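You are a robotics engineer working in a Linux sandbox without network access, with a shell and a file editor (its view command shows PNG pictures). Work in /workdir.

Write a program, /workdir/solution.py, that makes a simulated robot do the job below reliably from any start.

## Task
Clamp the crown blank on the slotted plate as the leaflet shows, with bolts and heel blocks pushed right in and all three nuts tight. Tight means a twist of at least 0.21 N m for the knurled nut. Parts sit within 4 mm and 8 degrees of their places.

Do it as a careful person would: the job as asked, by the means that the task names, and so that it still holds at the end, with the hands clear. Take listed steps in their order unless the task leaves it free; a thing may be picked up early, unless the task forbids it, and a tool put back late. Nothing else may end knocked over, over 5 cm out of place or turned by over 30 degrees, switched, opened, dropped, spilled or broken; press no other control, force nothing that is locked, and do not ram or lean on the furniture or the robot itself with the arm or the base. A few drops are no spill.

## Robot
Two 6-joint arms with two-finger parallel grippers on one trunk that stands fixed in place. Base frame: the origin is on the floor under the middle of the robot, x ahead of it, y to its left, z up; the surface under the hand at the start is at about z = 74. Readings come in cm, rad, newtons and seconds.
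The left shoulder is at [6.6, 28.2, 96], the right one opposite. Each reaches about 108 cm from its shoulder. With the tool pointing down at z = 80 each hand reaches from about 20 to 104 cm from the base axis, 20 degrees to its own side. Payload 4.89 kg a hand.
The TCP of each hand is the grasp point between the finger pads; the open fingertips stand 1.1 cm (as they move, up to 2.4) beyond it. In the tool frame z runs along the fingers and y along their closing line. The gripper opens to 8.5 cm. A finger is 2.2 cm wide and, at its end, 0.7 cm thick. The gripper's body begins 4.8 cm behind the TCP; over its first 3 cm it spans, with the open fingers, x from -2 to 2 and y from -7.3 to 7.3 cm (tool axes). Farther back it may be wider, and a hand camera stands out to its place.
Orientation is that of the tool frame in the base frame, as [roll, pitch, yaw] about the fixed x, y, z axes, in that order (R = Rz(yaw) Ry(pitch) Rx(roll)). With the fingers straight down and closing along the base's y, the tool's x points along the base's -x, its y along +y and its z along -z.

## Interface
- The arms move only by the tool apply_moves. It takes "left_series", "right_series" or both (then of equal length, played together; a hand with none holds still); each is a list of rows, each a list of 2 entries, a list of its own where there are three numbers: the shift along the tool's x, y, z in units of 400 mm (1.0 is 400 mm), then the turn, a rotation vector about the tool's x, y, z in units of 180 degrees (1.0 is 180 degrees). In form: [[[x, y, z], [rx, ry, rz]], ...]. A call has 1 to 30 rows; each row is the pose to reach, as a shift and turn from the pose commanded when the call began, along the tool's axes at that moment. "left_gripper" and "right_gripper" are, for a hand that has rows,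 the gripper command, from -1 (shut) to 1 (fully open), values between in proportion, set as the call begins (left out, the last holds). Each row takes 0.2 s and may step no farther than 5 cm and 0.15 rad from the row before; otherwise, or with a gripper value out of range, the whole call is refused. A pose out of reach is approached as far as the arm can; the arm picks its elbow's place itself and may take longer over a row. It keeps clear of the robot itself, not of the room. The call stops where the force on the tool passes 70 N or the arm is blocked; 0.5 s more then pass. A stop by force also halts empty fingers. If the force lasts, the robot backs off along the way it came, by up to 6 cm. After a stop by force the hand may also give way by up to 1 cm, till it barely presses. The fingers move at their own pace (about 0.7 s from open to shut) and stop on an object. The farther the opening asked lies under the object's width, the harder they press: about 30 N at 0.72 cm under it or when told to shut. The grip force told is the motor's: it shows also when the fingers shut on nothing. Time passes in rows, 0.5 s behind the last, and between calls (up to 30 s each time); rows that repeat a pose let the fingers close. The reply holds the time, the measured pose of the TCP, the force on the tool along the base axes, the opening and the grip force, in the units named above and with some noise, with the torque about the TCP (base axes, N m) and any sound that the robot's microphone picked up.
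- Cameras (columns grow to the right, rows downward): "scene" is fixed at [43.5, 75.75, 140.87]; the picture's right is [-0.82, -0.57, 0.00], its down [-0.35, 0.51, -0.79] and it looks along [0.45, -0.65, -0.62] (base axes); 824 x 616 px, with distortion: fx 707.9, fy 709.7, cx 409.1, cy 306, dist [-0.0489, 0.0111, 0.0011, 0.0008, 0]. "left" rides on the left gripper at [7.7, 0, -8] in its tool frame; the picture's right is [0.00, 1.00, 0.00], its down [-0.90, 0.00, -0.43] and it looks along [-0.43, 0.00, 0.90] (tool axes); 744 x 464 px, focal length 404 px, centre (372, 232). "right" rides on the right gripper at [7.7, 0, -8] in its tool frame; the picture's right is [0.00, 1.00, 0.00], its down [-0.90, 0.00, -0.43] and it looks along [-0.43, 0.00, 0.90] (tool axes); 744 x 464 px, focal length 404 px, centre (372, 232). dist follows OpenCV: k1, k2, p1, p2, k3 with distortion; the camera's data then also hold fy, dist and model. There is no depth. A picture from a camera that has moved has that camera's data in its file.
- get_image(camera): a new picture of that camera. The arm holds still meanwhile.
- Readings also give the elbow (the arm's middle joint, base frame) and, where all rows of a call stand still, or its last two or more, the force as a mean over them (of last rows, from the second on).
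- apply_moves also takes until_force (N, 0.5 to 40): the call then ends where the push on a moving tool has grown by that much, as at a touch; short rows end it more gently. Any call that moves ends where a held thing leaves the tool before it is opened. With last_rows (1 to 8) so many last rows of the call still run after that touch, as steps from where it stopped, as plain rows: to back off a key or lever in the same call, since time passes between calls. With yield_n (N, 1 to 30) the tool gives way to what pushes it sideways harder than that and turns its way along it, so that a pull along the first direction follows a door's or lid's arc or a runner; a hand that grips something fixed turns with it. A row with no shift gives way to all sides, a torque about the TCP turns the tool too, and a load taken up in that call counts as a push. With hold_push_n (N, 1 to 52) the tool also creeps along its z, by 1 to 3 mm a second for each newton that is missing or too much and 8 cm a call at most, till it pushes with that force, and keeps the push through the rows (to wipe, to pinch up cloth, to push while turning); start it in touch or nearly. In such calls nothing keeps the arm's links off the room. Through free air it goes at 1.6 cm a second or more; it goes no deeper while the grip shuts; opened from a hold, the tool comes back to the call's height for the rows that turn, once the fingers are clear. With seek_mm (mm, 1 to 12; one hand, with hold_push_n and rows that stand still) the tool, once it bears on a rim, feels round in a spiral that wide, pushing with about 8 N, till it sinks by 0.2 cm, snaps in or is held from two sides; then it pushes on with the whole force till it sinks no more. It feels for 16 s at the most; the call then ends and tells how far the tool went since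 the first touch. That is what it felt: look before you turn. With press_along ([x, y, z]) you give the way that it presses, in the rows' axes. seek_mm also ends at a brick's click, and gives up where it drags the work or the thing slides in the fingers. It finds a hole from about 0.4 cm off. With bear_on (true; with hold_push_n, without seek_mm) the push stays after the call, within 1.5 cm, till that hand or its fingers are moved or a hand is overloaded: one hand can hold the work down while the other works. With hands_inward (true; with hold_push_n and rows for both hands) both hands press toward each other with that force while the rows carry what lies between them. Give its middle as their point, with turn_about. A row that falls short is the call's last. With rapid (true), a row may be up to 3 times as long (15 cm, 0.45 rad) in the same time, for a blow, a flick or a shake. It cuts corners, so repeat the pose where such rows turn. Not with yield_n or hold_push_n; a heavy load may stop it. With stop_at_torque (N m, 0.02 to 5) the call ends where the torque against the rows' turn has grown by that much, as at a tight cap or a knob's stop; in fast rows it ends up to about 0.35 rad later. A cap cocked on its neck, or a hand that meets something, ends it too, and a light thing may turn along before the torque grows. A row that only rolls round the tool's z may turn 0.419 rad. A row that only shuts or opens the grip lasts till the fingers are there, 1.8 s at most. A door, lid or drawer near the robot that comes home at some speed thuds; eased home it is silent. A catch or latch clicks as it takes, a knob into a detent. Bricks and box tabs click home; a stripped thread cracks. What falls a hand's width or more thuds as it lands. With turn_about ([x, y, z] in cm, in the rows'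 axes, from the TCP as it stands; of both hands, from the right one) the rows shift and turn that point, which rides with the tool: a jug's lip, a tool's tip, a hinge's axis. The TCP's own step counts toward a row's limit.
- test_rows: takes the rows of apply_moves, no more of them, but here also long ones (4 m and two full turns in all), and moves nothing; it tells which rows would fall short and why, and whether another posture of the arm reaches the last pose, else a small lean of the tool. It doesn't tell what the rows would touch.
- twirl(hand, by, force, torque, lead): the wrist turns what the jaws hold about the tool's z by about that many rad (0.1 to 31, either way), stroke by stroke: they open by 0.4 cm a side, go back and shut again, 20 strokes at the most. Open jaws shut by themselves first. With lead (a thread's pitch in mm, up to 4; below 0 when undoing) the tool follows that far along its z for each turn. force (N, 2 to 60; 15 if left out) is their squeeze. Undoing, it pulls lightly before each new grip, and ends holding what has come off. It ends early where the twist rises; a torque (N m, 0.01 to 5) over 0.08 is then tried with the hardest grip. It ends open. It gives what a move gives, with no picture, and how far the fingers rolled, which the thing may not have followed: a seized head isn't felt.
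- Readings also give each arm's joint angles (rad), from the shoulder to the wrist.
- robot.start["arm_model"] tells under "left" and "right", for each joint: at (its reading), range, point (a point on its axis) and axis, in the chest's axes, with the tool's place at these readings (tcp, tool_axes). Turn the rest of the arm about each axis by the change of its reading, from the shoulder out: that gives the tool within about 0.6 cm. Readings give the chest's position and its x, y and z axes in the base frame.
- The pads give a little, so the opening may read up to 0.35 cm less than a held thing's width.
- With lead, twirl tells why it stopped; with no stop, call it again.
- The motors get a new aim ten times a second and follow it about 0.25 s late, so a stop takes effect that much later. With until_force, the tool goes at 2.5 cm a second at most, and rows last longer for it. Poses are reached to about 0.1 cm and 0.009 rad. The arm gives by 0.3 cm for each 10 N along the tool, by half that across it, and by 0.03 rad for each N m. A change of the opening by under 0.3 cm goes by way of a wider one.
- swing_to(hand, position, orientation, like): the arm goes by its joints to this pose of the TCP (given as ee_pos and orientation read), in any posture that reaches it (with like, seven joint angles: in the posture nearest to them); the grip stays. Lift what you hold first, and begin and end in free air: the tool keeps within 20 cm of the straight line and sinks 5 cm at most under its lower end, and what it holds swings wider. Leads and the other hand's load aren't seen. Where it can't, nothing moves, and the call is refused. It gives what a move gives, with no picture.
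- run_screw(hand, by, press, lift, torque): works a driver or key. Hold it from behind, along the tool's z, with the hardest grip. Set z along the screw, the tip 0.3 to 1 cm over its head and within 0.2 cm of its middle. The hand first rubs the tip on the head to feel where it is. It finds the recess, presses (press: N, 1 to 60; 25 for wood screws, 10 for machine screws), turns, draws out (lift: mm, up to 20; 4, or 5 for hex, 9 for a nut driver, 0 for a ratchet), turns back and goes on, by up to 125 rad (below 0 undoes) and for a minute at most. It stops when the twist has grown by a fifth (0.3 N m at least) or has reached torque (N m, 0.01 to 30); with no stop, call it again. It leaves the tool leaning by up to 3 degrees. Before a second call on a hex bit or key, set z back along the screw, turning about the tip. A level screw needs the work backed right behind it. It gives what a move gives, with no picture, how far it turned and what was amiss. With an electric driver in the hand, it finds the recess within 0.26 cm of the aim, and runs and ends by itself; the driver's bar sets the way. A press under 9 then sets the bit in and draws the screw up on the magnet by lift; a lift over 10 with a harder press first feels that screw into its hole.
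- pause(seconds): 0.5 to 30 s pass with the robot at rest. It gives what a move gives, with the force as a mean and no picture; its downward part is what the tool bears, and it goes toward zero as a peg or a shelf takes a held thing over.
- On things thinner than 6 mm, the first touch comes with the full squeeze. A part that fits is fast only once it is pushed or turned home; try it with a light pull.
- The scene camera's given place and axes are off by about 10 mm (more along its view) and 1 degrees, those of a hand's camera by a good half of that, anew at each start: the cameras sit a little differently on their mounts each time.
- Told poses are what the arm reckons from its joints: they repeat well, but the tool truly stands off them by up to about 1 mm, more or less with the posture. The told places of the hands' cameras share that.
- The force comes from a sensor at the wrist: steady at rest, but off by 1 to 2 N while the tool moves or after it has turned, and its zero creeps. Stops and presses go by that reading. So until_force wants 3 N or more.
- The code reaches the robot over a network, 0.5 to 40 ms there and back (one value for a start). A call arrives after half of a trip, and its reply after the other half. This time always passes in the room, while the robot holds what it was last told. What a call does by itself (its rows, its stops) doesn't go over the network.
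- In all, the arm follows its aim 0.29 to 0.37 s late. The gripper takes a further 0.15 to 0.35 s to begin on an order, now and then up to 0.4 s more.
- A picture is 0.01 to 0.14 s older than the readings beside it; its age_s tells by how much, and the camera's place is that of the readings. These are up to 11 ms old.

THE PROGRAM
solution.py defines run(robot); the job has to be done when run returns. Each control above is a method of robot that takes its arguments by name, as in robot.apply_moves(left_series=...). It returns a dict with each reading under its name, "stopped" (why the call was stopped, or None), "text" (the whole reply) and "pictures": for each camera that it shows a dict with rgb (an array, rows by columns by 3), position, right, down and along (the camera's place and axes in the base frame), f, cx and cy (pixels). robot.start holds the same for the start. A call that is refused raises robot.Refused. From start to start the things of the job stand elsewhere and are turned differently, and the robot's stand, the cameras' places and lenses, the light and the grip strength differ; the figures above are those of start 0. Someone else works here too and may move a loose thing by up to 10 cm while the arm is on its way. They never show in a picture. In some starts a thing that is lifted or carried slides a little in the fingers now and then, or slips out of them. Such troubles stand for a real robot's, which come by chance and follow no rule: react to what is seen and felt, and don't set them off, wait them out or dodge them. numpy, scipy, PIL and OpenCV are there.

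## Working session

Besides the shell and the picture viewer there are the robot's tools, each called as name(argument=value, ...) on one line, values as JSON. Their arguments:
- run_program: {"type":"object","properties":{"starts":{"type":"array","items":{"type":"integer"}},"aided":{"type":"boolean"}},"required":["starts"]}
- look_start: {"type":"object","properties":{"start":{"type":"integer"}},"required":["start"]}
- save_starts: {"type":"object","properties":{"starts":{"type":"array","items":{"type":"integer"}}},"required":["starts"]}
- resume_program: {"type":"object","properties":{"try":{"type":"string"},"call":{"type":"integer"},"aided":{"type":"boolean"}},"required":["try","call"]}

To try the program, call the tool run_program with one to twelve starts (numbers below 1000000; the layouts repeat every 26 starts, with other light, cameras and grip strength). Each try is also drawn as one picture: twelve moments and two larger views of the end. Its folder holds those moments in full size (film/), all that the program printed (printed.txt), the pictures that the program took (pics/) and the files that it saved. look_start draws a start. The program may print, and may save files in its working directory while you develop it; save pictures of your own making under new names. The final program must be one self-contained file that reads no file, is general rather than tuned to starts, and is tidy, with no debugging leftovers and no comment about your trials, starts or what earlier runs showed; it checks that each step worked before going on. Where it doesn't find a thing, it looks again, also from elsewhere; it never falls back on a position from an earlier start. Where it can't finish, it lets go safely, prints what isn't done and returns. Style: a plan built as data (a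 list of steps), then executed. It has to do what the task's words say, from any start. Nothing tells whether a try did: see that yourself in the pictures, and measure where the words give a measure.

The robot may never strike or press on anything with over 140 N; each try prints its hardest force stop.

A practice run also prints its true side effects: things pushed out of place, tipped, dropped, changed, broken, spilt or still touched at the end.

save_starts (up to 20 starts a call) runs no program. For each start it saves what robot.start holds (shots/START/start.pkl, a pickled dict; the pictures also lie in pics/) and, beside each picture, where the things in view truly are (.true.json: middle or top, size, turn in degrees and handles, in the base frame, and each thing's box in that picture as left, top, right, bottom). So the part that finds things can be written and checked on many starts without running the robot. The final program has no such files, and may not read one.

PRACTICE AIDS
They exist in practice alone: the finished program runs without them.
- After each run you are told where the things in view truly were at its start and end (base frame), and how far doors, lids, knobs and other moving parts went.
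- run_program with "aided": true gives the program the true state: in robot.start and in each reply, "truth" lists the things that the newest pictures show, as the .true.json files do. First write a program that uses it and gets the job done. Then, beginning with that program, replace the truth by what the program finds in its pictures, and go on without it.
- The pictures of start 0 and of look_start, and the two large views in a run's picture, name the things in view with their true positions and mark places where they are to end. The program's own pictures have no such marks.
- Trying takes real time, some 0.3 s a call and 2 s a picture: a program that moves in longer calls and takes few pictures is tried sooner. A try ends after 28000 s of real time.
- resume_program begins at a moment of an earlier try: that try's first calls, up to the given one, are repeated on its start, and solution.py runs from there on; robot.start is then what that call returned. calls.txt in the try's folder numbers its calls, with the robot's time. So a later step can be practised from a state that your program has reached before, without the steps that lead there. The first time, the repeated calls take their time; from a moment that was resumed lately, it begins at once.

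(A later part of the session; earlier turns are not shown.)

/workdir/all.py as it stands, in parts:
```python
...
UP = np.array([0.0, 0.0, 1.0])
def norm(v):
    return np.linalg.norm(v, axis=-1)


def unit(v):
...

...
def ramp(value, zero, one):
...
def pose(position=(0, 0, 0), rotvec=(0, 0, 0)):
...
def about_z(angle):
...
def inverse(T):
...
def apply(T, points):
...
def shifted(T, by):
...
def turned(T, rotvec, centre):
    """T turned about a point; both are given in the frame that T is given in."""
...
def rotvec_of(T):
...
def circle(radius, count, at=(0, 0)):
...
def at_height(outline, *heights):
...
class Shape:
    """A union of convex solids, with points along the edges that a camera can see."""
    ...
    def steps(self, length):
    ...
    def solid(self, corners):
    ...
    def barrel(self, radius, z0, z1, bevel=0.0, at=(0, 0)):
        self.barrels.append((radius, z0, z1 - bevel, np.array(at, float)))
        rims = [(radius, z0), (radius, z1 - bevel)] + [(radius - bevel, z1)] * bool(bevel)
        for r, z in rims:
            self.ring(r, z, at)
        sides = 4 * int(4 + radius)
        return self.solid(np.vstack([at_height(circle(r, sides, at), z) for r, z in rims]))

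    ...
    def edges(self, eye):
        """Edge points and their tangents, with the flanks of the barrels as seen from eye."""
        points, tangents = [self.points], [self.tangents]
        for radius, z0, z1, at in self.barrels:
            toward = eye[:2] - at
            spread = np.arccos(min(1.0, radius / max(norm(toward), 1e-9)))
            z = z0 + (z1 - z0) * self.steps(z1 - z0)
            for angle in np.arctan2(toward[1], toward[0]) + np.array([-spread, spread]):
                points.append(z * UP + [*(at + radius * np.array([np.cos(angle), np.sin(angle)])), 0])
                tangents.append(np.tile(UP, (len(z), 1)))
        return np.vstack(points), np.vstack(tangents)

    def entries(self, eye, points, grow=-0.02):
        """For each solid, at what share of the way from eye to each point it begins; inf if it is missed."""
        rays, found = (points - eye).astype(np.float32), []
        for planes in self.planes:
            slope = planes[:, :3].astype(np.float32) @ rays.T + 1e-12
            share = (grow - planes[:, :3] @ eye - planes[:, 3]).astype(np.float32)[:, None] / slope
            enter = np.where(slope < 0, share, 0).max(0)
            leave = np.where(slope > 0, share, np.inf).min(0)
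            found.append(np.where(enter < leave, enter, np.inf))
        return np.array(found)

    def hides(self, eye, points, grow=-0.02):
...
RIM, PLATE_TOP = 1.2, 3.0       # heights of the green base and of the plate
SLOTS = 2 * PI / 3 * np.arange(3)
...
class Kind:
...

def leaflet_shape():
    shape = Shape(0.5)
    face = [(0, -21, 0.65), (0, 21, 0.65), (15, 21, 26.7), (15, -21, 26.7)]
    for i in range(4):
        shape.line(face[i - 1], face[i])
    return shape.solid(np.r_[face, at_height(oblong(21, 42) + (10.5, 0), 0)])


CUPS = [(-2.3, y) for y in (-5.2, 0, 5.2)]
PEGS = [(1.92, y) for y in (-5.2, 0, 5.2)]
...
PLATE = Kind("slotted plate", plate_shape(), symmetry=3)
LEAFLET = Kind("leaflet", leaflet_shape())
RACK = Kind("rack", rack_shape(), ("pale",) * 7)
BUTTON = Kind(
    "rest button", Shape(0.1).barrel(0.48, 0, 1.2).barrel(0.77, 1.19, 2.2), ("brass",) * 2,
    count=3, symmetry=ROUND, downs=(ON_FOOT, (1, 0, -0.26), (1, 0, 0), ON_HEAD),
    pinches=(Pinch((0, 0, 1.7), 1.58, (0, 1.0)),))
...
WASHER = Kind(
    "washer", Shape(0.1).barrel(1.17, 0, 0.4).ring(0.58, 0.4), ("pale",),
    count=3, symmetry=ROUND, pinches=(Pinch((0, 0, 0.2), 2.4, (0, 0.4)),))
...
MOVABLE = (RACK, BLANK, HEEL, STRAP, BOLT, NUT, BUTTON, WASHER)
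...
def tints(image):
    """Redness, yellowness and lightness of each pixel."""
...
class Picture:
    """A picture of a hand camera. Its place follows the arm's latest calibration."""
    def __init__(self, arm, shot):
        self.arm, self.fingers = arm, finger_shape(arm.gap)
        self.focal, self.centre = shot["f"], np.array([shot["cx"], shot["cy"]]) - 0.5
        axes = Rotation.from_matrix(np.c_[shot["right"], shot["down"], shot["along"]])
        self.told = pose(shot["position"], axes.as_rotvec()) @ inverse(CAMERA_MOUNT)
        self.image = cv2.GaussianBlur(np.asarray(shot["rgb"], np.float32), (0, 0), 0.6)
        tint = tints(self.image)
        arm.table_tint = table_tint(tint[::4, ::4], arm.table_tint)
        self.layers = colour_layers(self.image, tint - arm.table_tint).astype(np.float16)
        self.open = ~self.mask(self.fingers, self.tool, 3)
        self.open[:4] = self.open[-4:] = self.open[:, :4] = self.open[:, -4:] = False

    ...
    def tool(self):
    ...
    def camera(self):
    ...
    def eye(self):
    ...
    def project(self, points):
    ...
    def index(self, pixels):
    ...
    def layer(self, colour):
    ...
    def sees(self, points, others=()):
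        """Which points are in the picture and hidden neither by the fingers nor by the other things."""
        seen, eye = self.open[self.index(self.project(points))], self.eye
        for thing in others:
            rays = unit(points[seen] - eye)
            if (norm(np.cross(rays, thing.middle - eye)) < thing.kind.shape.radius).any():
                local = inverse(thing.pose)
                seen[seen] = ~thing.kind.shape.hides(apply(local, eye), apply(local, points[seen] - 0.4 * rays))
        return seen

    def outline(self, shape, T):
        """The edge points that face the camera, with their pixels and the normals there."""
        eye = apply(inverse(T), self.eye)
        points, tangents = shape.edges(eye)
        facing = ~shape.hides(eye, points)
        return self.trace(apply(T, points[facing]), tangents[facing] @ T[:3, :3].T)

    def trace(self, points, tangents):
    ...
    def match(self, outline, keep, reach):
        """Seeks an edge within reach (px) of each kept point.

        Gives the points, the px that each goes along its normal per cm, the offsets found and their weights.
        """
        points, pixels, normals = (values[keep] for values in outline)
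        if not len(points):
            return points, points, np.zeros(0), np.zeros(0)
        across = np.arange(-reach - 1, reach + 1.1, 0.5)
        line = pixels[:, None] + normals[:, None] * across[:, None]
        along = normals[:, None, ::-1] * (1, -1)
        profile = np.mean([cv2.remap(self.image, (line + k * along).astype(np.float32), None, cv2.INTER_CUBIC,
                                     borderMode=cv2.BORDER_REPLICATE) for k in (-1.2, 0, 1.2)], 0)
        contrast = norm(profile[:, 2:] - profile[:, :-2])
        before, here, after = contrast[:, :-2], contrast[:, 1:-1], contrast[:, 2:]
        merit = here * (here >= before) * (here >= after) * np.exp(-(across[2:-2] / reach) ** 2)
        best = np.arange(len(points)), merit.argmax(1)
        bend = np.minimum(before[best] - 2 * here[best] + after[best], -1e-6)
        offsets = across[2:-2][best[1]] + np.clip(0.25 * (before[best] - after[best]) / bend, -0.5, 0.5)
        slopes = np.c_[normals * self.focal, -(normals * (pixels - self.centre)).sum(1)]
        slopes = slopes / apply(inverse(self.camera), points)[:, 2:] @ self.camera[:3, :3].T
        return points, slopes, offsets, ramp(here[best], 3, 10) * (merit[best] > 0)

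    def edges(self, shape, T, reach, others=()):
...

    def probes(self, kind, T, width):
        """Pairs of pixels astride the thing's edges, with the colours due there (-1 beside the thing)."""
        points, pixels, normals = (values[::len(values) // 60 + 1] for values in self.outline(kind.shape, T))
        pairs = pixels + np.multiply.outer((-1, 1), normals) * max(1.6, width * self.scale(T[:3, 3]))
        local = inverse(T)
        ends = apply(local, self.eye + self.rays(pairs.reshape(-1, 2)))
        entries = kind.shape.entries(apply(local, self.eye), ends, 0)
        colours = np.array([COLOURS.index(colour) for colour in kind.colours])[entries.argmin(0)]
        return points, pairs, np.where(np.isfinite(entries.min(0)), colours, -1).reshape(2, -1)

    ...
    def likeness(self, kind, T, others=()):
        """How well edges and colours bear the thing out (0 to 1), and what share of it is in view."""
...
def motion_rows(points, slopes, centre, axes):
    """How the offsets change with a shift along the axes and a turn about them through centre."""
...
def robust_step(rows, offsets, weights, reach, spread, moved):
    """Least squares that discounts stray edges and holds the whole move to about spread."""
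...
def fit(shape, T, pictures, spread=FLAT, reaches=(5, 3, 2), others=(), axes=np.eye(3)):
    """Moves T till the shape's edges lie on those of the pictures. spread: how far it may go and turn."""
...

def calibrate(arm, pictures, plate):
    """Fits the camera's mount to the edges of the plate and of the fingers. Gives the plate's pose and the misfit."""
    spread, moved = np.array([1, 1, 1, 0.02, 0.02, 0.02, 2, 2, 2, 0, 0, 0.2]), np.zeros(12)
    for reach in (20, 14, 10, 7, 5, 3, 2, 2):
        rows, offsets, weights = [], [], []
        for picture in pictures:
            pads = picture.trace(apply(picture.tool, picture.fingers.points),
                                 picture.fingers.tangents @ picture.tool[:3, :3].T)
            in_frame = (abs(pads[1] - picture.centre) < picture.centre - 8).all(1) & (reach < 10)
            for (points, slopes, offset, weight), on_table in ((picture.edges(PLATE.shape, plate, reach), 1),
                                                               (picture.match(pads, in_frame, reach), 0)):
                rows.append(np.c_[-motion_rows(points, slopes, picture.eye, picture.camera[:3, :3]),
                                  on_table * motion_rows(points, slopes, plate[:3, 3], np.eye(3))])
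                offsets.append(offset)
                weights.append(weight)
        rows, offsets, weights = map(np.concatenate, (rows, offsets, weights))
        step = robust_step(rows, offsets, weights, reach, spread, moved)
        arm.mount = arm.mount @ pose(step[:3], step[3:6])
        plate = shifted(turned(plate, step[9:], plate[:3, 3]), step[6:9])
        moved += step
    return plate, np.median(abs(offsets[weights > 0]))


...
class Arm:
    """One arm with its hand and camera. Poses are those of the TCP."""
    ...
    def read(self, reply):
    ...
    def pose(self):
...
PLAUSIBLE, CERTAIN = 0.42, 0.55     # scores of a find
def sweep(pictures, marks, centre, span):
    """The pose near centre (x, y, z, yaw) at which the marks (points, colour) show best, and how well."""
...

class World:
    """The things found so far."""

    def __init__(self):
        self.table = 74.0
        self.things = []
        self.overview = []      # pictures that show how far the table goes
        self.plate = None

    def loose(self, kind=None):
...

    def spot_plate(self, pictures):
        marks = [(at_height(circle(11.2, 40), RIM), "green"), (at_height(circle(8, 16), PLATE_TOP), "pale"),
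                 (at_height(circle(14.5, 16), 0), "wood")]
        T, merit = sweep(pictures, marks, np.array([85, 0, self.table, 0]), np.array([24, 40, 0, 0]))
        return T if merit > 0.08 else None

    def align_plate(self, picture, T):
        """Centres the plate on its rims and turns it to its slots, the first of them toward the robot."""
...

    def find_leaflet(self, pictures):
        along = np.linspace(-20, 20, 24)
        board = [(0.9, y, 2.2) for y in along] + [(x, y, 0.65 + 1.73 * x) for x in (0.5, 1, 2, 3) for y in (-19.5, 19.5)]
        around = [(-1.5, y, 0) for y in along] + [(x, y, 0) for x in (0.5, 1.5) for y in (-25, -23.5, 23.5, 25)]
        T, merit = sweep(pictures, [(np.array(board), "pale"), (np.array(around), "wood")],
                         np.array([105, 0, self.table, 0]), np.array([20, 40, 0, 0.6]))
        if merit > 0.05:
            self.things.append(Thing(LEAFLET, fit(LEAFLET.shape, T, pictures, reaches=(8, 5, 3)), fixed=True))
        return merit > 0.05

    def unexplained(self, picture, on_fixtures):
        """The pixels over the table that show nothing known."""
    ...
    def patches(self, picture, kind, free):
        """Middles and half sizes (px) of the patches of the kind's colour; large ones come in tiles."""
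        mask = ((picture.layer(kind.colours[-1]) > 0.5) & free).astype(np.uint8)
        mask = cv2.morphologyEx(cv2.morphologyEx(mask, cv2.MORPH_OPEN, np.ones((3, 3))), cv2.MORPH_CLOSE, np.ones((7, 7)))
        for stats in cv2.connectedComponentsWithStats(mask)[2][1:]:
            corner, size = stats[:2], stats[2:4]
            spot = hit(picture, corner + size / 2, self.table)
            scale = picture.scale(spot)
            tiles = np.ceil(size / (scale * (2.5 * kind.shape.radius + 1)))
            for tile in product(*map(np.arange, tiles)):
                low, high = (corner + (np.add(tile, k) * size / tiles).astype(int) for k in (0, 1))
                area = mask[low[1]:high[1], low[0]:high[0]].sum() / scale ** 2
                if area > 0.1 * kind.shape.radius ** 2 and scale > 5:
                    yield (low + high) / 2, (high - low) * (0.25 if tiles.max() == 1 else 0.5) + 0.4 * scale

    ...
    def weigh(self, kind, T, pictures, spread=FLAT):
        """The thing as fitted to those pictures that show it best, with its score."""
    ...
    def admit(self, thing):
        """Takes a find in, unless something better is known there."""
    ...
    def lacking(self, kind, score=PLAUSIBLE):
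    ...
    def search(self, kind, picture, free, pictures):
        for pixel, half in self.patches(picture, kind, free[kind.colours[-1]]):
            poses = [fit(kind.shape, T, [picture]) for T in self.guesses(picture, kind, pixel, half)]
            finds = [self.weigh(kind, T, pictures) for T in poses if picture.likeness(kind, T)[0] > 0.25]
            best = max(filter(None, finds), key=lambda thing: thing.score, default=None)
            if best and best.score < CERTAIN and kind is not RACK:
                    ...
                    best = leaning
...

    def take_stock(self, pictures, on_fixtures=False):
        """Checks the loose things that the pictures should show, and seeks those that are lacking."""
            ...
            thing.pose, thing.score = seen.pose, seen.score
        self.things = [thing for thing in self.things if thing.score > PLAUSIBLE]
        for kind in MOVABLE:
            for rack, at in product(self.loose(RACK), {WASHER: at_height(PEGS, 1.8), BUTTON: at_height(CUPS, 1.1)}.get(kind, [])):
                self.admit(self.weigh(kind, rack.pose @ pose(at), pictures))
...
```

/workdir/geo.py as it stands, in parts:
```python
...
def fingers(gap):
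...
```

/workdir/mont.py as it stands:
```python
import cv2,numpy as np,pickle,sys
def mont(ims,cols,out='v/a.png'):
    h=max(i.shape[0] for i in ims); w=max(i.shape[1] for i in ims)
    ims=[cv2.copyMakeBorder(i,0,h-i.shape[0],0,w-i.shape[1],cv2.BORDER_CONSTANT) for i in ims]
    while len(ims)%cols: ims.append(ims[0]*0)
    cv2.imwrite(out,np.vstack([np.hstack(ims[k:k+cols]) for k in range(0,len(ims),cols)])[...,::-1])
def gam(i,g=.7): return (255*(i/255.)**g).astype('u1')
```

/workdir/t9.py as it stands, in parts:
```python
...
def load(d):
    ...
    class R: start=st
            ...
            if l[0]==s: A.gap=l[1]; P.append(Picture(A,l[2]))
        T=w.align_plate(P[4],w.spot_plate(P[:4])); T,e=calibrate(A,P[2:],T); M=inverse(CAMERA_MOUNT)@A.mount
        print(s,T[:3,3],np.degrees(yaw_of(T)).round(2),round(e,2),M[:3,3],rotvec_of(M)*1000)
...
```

View /workdir/v/a.png

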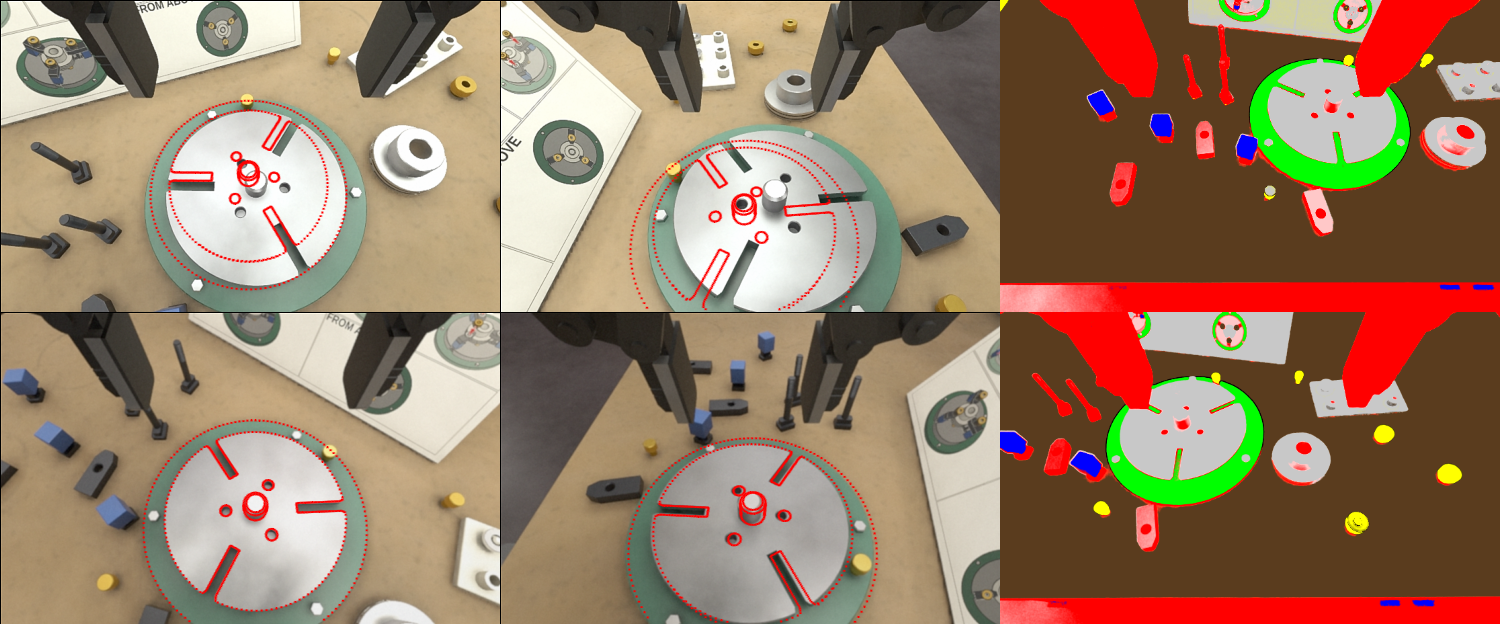

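```bash
cd /workdir && cat > ed.py <<'E'
def sub(p,*pairs):
    import glob
    p=glob.glob(f'/workdir/src/{p}_*.py')[0] if len(p)==1 else p
    s=open(p).read()
    for a,b in zip(pairs[::2],pairs[1::2]):
        if isinstance(a,tuple):
            assert s.count(a[0])==1,(s.count(a[0]),a[0]); i=s.index(a[0]); j=s.index(a[1],i+1) if a[1] else len(s); s=s[:i]+b+s[j:]
        else:
            assert s.count(a)==1,(s.count(a),a); s=s.replace(a,b)
    open(p,'w').write(s)
E
python3 - <<'E'
from ed import sub
sub('a','    return np.linalg.norm(v, axis=-1)','    return np.sqrt(np.einsum("...i,...i", v, v))')
sub('b',('        points, tangents = [self.points], [self.tangents]','    def entries'),'''        points, tangents = [self.points], [self.tangents]
        for radius, axis in self.barrels:
            x, y, _ = eye - axis[0]
            spread = np.arccos(radius / max(np.hypot(x, y), radius))
            for angle in np.arctan2(y, x) + np.array([-spread, spread]):
                points.append(axis + (radius * np.cos(angle), radius * np.sin(angle), 0))
                tangents.append(0 * axis + UP)
        return np.vstack(points), np.vstack(tangents)

''','self.barrels.append((radius, z0, z1 - bevel, np.array(at, float)))','self.barrels.append((radius, (*at, z0) + self.steps(z1 - z0) * (z1 - bevel - z0) * UP))')
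sub('d',('        seen, eye = self.open[self.index','    def outline'),'''        seen, eye = self.open[self.index(self.project(points))], self.eye
        rays = unit(points - eye)
        for thing in others:
            toward = thing.middle - eye
            if (toward @ toward - (rays[seen] @ toward) ** 2 < thing.kind.shape.radius ** 2).any():
                local = inverse(thing.pose)
                seen[seen] = ~thing.kind.shape.hides(apply(local, eye), apply(local, (points - 0.4 * rays)[seen]))
        return seen

''',
('        profile = np.mean([cv2.remap','        before, here'),'''        strips = [cv2.remap(self.image, (line + k * along).astype(np.float32), None, cv2.INTER_CUBIC,
                            borderMode=cv2.BORDER_REPLICATE) for k in (-0.75, 0.75)]
        profile, sideways = (strips[0] + strips[1]) / 2, norm(strips[0] - strips[1])[:, 2:-2] / 1.5
        contrast = norm(profile[:, 2:] - profile[:, :-2])
''',
'''        return points, slopes, offsets, ramp(here[best], 3, 10) * (merit[best] > 0)''',
'''        weights = ramp(here[best] - 2 * self.grain, 0.5, 4) * ramp(sideways[best] / (here[best] + 0.1), 0.7, 0.35)
        return points, slopes, offsets, weights * (merit[best] > 0)''',
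'''        tint = tints(self.image)
''','''        self.grain = np.median(norm(np.diff(self.image[::8], axis=1)))
        tint = tints(self.image)
''',
('def calibrate(',None),'',
)
sub('f',('    def spot_plate','    def find_leaflet'),'',
'class World:','''def spot_plate(pictures, near, span):
    """Where the plate's green rim shows, or None."""
    marks = [(at_height(circle(radius, 24), z), colour) for radius, z, colour in
             ((8.8, PLATE_TOP, "pale"), (10.3, RIM, "green"), (11.7, RIM, "green"), (13.2, RIM, "wood"))]
    T, merit = sweep(pictures, marks, np.r_[near, 0], np.array([*span, 0, 0]))
    return T[:3, 3] if merit > 0.08 else None


def turn_to_slots(picture, centre):
    """The plate's pose, with its first slot toward the robot."""
    def support(turn):
        _, _, offsets, weights = picture.edges(PLATE.shape, T @ about_z(turn), 3)
        return np.mean(weights * np.exp(-(offsets / 2) ** 2))
    T = fit(PLATE.shape, pose(centre), [picture], (1, 1, 1, 0, 0, 0), (10, 7, 5, 3))
    return T @ about_z(max(np.arange(SLOTS[1], SLOTS[2], 0.02), key=support))


def calibrate(arm, pictures, centre):
    """Fits the camera's mount to the edges of the plate and of the fingers. Gives the plate's pose, or None."""
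    centres = {picture: spot_plate([picture], centre, (4, 4)) for picture in pictures}
    pictures = [picture for picture in pictures if centres[picture] is not None]
    if len(pictures) < 3:
        return None
    plate = turn_to_slots(pictures[0], centres[pictures[0]])
    sightings = [inverse(picture.camera) @ fit(PLATE.shape, pose(centres[picture], rotvec_of(plate)), [picture],
                                               (1, 1, 1, 0.01, 0.01, 0.02), (10, 7, 5, 3, 2)) for picture in pictures]
    spread, moved = np.array([1, 1, 1, 0.02, 0.02, 0.02, 2, 2, 2, 0, 0, 0.2]), np.zeros(12)
    for reach in (60, 10, 6, 4, 2, 2):
        rows, offsets, weights = [], [], []
        for picture, sighting in zip(pictures, sightings):
            seen = picture.camera @ sighting
            points, slopes, offset, weight = picture.edges(PLATE.shape, seen, 2)
            offset += (slopes * (points - apply(plate @ inverse(seen), points))).sum(1)
            found = [(points, slopes, offset, weight, 1)] + [(*picture.finger_edges(reach), 0)] * (reach < 10)
            for points, slopes, offset, weight, on_plate in found:
                rows.append(np.c_[-motion_rows(points, slopes, picture.eye, picture.camera[:3, :3]),
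                                  on_plate * motion_rows(points, slopes, plate[:3, 3], np.eye(3))])
                offsets.append(offset)
                weights.append(weight)
        rows, offsets, weights = map(np.concatenate, (rows, offsets, weights))
        step = robust_step(rows, offsets, weights, reach, spread, moved)
        arm.mount = arm.mount @ pose(step[:3], step[3:6])
        plate = shifted(turned(plate, step[9:], plate[:3, 3]), step[6:9])
        moved += step
    return plate if np.median(abs(offsets[weights > 0])) < 0.7 else None


class World:''',
'if area > 0.1 * kind.shape.radius ** 2 and scale > 5:','if area > 0.1 * kind.shape.radius ** 2 and norm(spot[:2]) < 125:',
'''            finds = [self.weigh(kind, T, pictures) for T in poses if picture.likeness(kind, T)[0] > 0.25]
''','''            scores = [picture.likeness(kind, T)[0] for T in poses]
            finds = [self.weigh(kind, T, pictures) for T, score in zip(poses, scores) if score > max(0.25, 0.75 * max(scores))]
''',
('        for kind in MOVABLE:\n            for rack','        for kind in MOVABLE:\n            spare'),'''        for picture, kind in product(pictures, MOVABLE):
            if self.lacking(kind, CERTAIN) > 0:
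                self.search(kind, picture, self.unexplained(picture, on_fixtures), pictures)
                if kind is RACK:
                    self.search_rack(pictures)
''',
'''        self.things = [thing for thing in self.things if thing.score > PLAUSIBLE]
''','''        self.things = [thing for thing in self.things if thing.score > PLAUSIBLE]
        self.search_rack(pictures)
''',
'    def take_stock','''    def search_rack(self, pictures):
        for rack, (kind, places) in product(self.loose(RACK), ((WASHER, at_height(PEGS, 1.8)), (BUTTON, at_height(CUPS, 1.1)))):
            for place in places:
                self.admit(self.weigh(kind, rack.pose @ pose(place), pictures))

    def take_stock''',
('        board = [(0.9','        T, merit = sweep(pictures, [(np'),'''        board = [(x, y, 0.65 + 1.73 * x) for x, y in [*product((0.2, 0.8), along), *product((0.8, 2, 3, 4), (-20.6, -19.5, 19.5, 20.6))]]
        around = [(x, y, 0.65 + 1.73 * x) for x, y in product((0, 0.8, 2, 3), (-22.5, -21.4, 21.4, 22.5))]
        around += product((-0.6, -1.5), along, [0])
''','fit(LEAFLET.shape, T, pictures, reaches=(8, 5, 3))','T')
sub('c',('def leaflet_shape','CUPS ='),'',
'Kind("leaflet", leaflet_shape())','Kind("leaflet", Shape().solid([(x, y, z) for x, z in ((0, 0), (0, 0.7), (15, 26.7), (21, 0))\n                                         for y in (-21.2, 21.2)]))')
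sub('d','    def probes(','''    def finger_edges(self, reach):
        outline = self.trace(apply(self.tool, self.fingers.points), self.fingers.tangents @ self.tool[:3, :3].T)
        return self.match(outline, (abs(outline[1] - self.centre) < self.centre - 8).all(1), reach)

    def probes(''')
sub('t9.py','T=w.align_plate(P[4],w.spot_plate(P[:4])); T,e=calibrate(A,P[2:],T);','T=calibrate(A,P[4:]+P[2:4],spot_plate(P[:4],(85,0,74),(24,40))); e=0;')
E
cat > par.sh <<'E'
# par.sh script args... : runs script once per arg, two at a time
export OMP_NUM_THREADS=1 OPENBLAS_NUM_THREADS=1
s=$1; shift
for a in "$@"; do echo $a; done | xargs -P2 -I{} sh -c "timeout -s INT ${TO:-150} python3 -u $s {} > /tmp/o_{} 2>&1"
for a in "$@"; do head -${N:-14} /tmp/o_$a | cut -c1-600; done
E
sh par.sh t9.py 011_start{0,5,11,12,13,17}
```

```text
runs/011_start0
Traceback (most recent call last):
  File "/workdir/t9.py", line 18, in <module>
    print(d); t=time.time(); w,PP,truth,arms=load(d); t1=time.time()
                                             ~~~~^^^
  File "/workdir/t9.py", line 10, in load
    T=calibrate(A,P[4:]+P[2:4],spot_plate(P[:4],(85,0,74),(24,40))); e=0; M=inverse(CAMERA_MOUNT)@A.mount
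  File "all.py", line 770, in calibrate
    centres = {picture: spot_plate([picture], centre, (4, 4)) for picture in pictures}
                        ~~~~~~~~~~^^^^^^^^^^^^^^^^^^^^^^^^^^^
  File "all.py", line 755, in spot_plate
    T, merit = sweep(pictures, marks, np.r_[near, 0], np.array([*span, 0, 0]))
               ~~~~~^^^^^^^^^^^^^^^^^^^^^^^^^^^^^^^^^^^^^^^^^^^^^^^^^^^^^^^^^^
  File "all.py", line 718, in sweep
runs/011_start5
left [83.18 -0.96 74.04] 179.89 0 [ 0.27 -0.05  0.03] [11.26  1.56  2.78]
right [83.  -0.9 74. ] -179.88 0 [-0.11 -0.4  -0.4 ] [-8.94  0.54  0.99]
True [103.     2.8   74.04] -9.2 times [ 2.16  2.28 34.84]
   rack 0.56:;    blank 0.77:0.12;    block 0.69:0.26/1 0.61:0.20/-1 0.65:0.35/-0;    clamp 0.77:0.12/0 0.71:0.19/-0 0.77:0.21/1;   e bolt 0.65:0.27/-0 0.67:0.30/0 0.67:0.33/1;   ed nut 0.69: 0.74: 0.58:;   button 0.66:0.22 0.69:0.17 0.71:0.22;   washer 0.54:0.32 0.53:0.33 0.60:0.32;
runs/011_start11
left [83.1  -5.95 74.02] 179.87 0 [-0.19  0.63  0.45] [ 6.   -2.96  3.55]
right [82.94 -6.03 74.16] -179.99 0 [0.16 0.18 0.15] [-4.85 11.69  5.32]
True [107.8  -10.8   74.02] 8.0 times [ 2.13  2.19 32.3 ]
   rack 0.79:;    blank 0.79:0.09;    block 0.72:0.21/2 0.70:0.23/0 0.73:0.14/-0;    clamp 0.71:0.18/0 0.79:0.18/-0 0.82:0.25/-0;   e bolt 0.67:0.24/-1 0.72:0.25/-0 0.70:0.19/-0;   ed nut 0.83: 0.80: 0.83:;   button 0.68:0.11 0.74:0.08 0.76:0.06;   washer 0.77:0.09 0.80:0.11 0.82:0.13;
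runs/011_start12
left [82.9   3.83 74.02] 179.85 0 [ 0.1   0.03 -0.57] [ -4.61  -7.77 -10.6 ]
right [83.02  4.11 73.99] 179.99 0 [ 0.05 -0.13 -0.98] [7.44 3.94 1.81]
True [102.2    7.6   74.02] 14.9 times [ 2.28  2.41 14.93]
   rack 0.80:;    blank 0.79:0.24;    block 0.73:0.23/-1 0.72:0.17/-1 0.72:0.20/-1;    clamp 0.81:0.19/-0 0.79:0.16/1 0.78:0.14/0;   e bolt 0.67:0.18/0 0.67:0.13/-1 0.69:0.14/-1;   ed nut 0.82: 0.79: 0.83:;   button 0.68:0.20 0.68:0.21 0.66:0.17;   washer 0.69:0.19 0.75:0.26 0.74:0.24;
runs/011_start13
left [82.94 -0.92 73.96] 179.97 0 [ 0.94  0.54 -0.55] [6.08 4.95 4.98]
right [82.9  -1.05 74.01] 179.94 0 [-0.04 -0.05 -0.75] [ 8.88 -6.51  1.17]
True [107.4   -3.2   73.96] -10.3 times [ 2.42  2.3  37.02]
   rack 0.71:;    blank 0.74:0.15;    block 0.68:0.17/-0 0.63:0.11/0 0.62:0.11/-0;    clamp 0.78:0.14/0 0.73:0.17/-0 0.75:0.14/0;   e bolt 0.65:0.13/1 0.66:0.13/-0 0.65:0.10/0;   ed nut 0.74: 0.79: 0.71:;   button 0.65:0.11 0.66:0.10 0.48:0.09L;   washer 0.70:0.14 0.67:0.06 0.69:0.07;
runs/011_start17
left [ 83.06 -10.86  73.98] 179.98 0 [0.05 0.26 0.11] [-5.8   5.43 -2.92]
right [ 82.88 -11.02  74.08] -179.95 0 [ 0.08  0.08 -0.47] [-0.21  7.13  3.18]
True [102.6   -6.4   73.98] 2.3 times [ 2.3   2.28 31.34]
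   rack 0.76:;    blank 0.77:0.09;    block 0.60:0.21/0 0.66:0.18/0 0.67:0.22/0;    clamp 0.77:0.15/0 0.77:0.13/-0 0.78:0.13/-0;   e bolt 0.61:0.22/-3 0.65:0.18/-0 0.63:0.22/1;   ed nut 0.80: 0.74: 0.74:;   button 0.75:0.13 0.70:0.15 0.69:0.15;   washer 0.78:0.15 0.76:0.15 0.76:0.15;
```

```bash
cd /workdir && tail -4 /tmp/o_011_start0; cat > t10.py <<'E'
from t9 import *
import lib
sw=lib.sweep
def f(*a):
    r=sw(*a); print(r[0][:3,3],round(r[1],3),end='; '); return r
lib.sweep=f
st,LOG=pickle.load(open('runs/011_start0/log.pkl','rb'))
class R: start=st
w=World(); ims=[]
def lay(p): return cv2.resize((p.layers.astype('f4')@np.array([[90,60,30],[255,255,0],[0,0,255],[0,255,0],[255,0,0],[200,200,200]])).clip(0,255).astype('u1')[::-1,::-1],(372,232))
for s in('left','right'):
    A=Arm(R,s); P=[]
    for l in LOG:
        if l[0]==s: A.gap=l[1]; P.append(Picture(A,l[2]))
    spot_plate(P[:4],(85,0,74),(24,40)); ims+=[lay(p) for p in P[:4]]
mont(ims,4)
E
python3 t10.py
```

```text
  File "all.py", line 718, in sweep
    grid = centre + np.array(list(product(*map(np.arange, -span, span + 1e-6, step))))
           ~~~~~~~^~~~~~~~~~~~~~~~~~~~~~~~~~~~~~~~~~~~~~~~~~~~~~~~~~~~~~~~~~~~~~~~~~~~
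ValueError: operands could not be broadcast together with shapes (2,) (25,4) 
[ 65.  -33.2  74. ] 0.067; [87.8  9.2 74. ] 0.174; 
```

View /workdir/v/a.png

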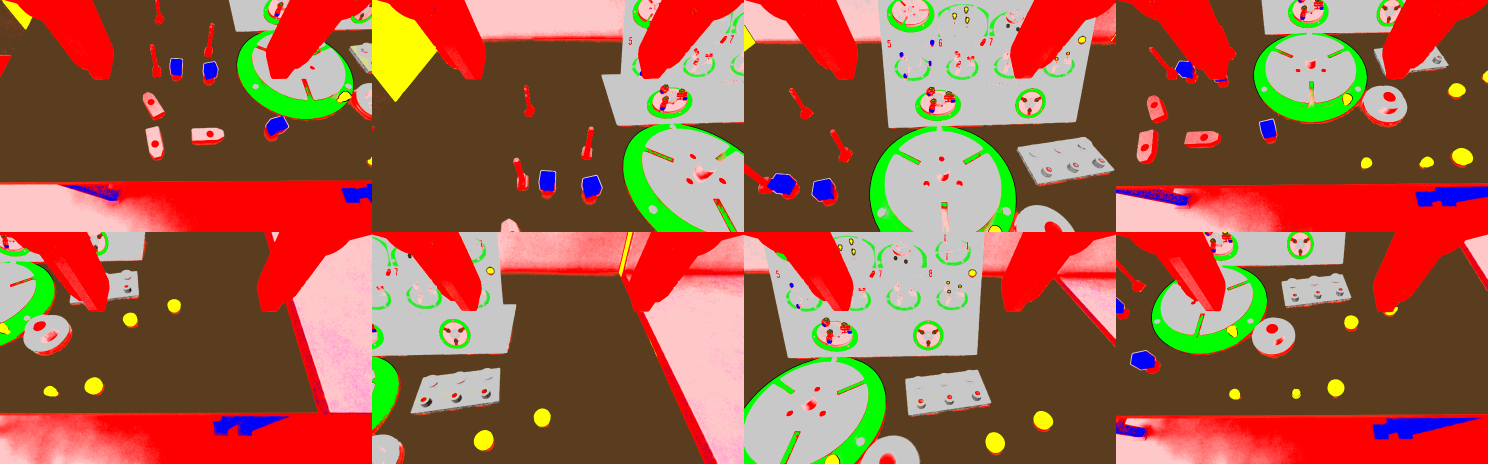

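```bash
cd /workdir && python3 - <<'E'
from ed import sub
sub('f','''merit += ((picture.layer(colour)[at].astype(float) - 0.6) * picture.open[at]).sum(1)''','''merit += (picture.layer(colour)[at] * picture.open[at]).sum(1, dtype=float)''',
'best = merit.argmax()','best = (merit / (count + 80)).argmax()','merit[best] / (count[best] + 20)','merit[best] / (count[best] + 4)',
'merit > 0.08 else','merit > 0.58 else','        if merit > 0.05:','        if merit > 0.7:','return merit > 0.05','return merit > 0.7')
E
cat > t11.py <<'E'
from t9 import *
import lib
lib.PLAUSIBLE=.2
w,PP,truth,arms=load('runs/'+sys.argv[1]); print(w.find_leaflet(PP),w.things[-1].pose[:3,3]); w.take_stock(PP)
old=list(w.things)
for k in MOVABLE[2:]: k.count=30
t=time.time(); w.take_stock(PP[2:7]+PP[10:12],True); print(time.time()-t)
print([(t.kind.name[-5:],round(float(t.score),2),(t.middle-w.plate.pose[:3,3]).round(1).tolist()) for t in sorted(w.things,key=lambda t:-t.score) if min(norm(t.middle-o.middle) for o in old if o.kind is t.kind)>.5][:7])
E
TO=280 sh par.sh t11.py 011_start{0,5,11,13}
```

```text
left [87.92  9.03 73.99] 179.93 0 [0.3  0.32 0.51] [ 2.8  -4.69  5.52]
right [88.1   8.92 74.1 ] -179.9 0 [-0.11  0.21  0.17] [-3.73 -4.02 -3.95]
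True [101.4   -0.8   73.99]
37.66058897972107
[('asher', 0.64, [0.0, -0.0, 3.1]), ('asher', 0.4, [0.7, -18.7, 1.2]), ('asher', 0.39, [1.5, -23.6, 1.2]), ('asher', 0.39, [2.3, -28.9, 1.2]), ('clamp', 0.35, [-24.9, 21.2, 1.2]), ('asher', 0.34, [8.1, -30.1, 0.2]), ('clamp', 0.32, [-25.2, 26.7, 1.2])]
left [83.18 -0.96 74.04] 179.89 0 [ 0.27 -0.05  0.03] [11.26  1.56  2.79]
right [83.  -0.9 74. ] -179.88 0 [-0.11 -0.4  -0.4 ] [-8.94  0.54  0.99]
True [103.     2.8   74.04]
29.1581552028656
[('asher', 0.72, [0.0, -0.0, 3.2]), ('clamp', 0.68, [25.8, -33.5, 1.2]), (' bolt', 0.31, [16.5, -29.1, 1.8]), ('asher', 0.29, [4.8, -29.3, 1.2]), ('asher', 0.29, [5.1, -35.9, 0.2]), ('asher', 0.27, [10.2, -22.1, 0.2]), ('asher', 0.26, [4.4, -23.9, 1.1])]
left [83.1  -5.95 74.02] 179.87 0 [-0.19  0.63  0.45] [ 6.   -2.96  3.55]
right [82.94 -6.03 74.16] -179.99 0 [0.16 0.18 0.15] [-4.85 11.69  5.32]
True [107.8  -10.8   74.02]
30.910673141479492
[('asher', 0.77, [0.0, 0.0, 3.2]), ('asher', 0.45, [3.2, -17.1, 1.2]), ('asher', 0.42, [3.6, -27.5, 1.2]), ('asher', 0.41, [8.1, -23.4, 1.2]), ('asher', 0.4, [3.4, -22.2, 1.2]), ('asher', 0.35, [8.3, -15.9, 0.2]), ('asher', 0.25, [2.4, -15.9, 1.2])]
left [82.94 -0.92 73.96] 179.97 0 [ 0.94  0.54 -0.55] [6.08 4.95 4.98]
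right [82.9  -1.05 74.01] 179.94 0 [-0.04 -0.05 -0.75] [ 8.88 -6.51  1.17]
True [107.4   -3.2   73.96]
70.37130498886108
[('asher', 0.79, [0.0, -0.0, 3.2]), ('asher', 0.48, [10.5, -28.3, 1.2]), ('asher', 0.47, [8.9, -23.9, 0.2]), (' bolt', 0.39, [18.5, -30.2, 4.0]), (' bolt', 0.39, [6.2, -32.6, 0.9]), ('asher', 0.33, [4.3, -25.1, 1.2]), ('asher', 0.33, [10.4, -24.4, 0.2])]
```

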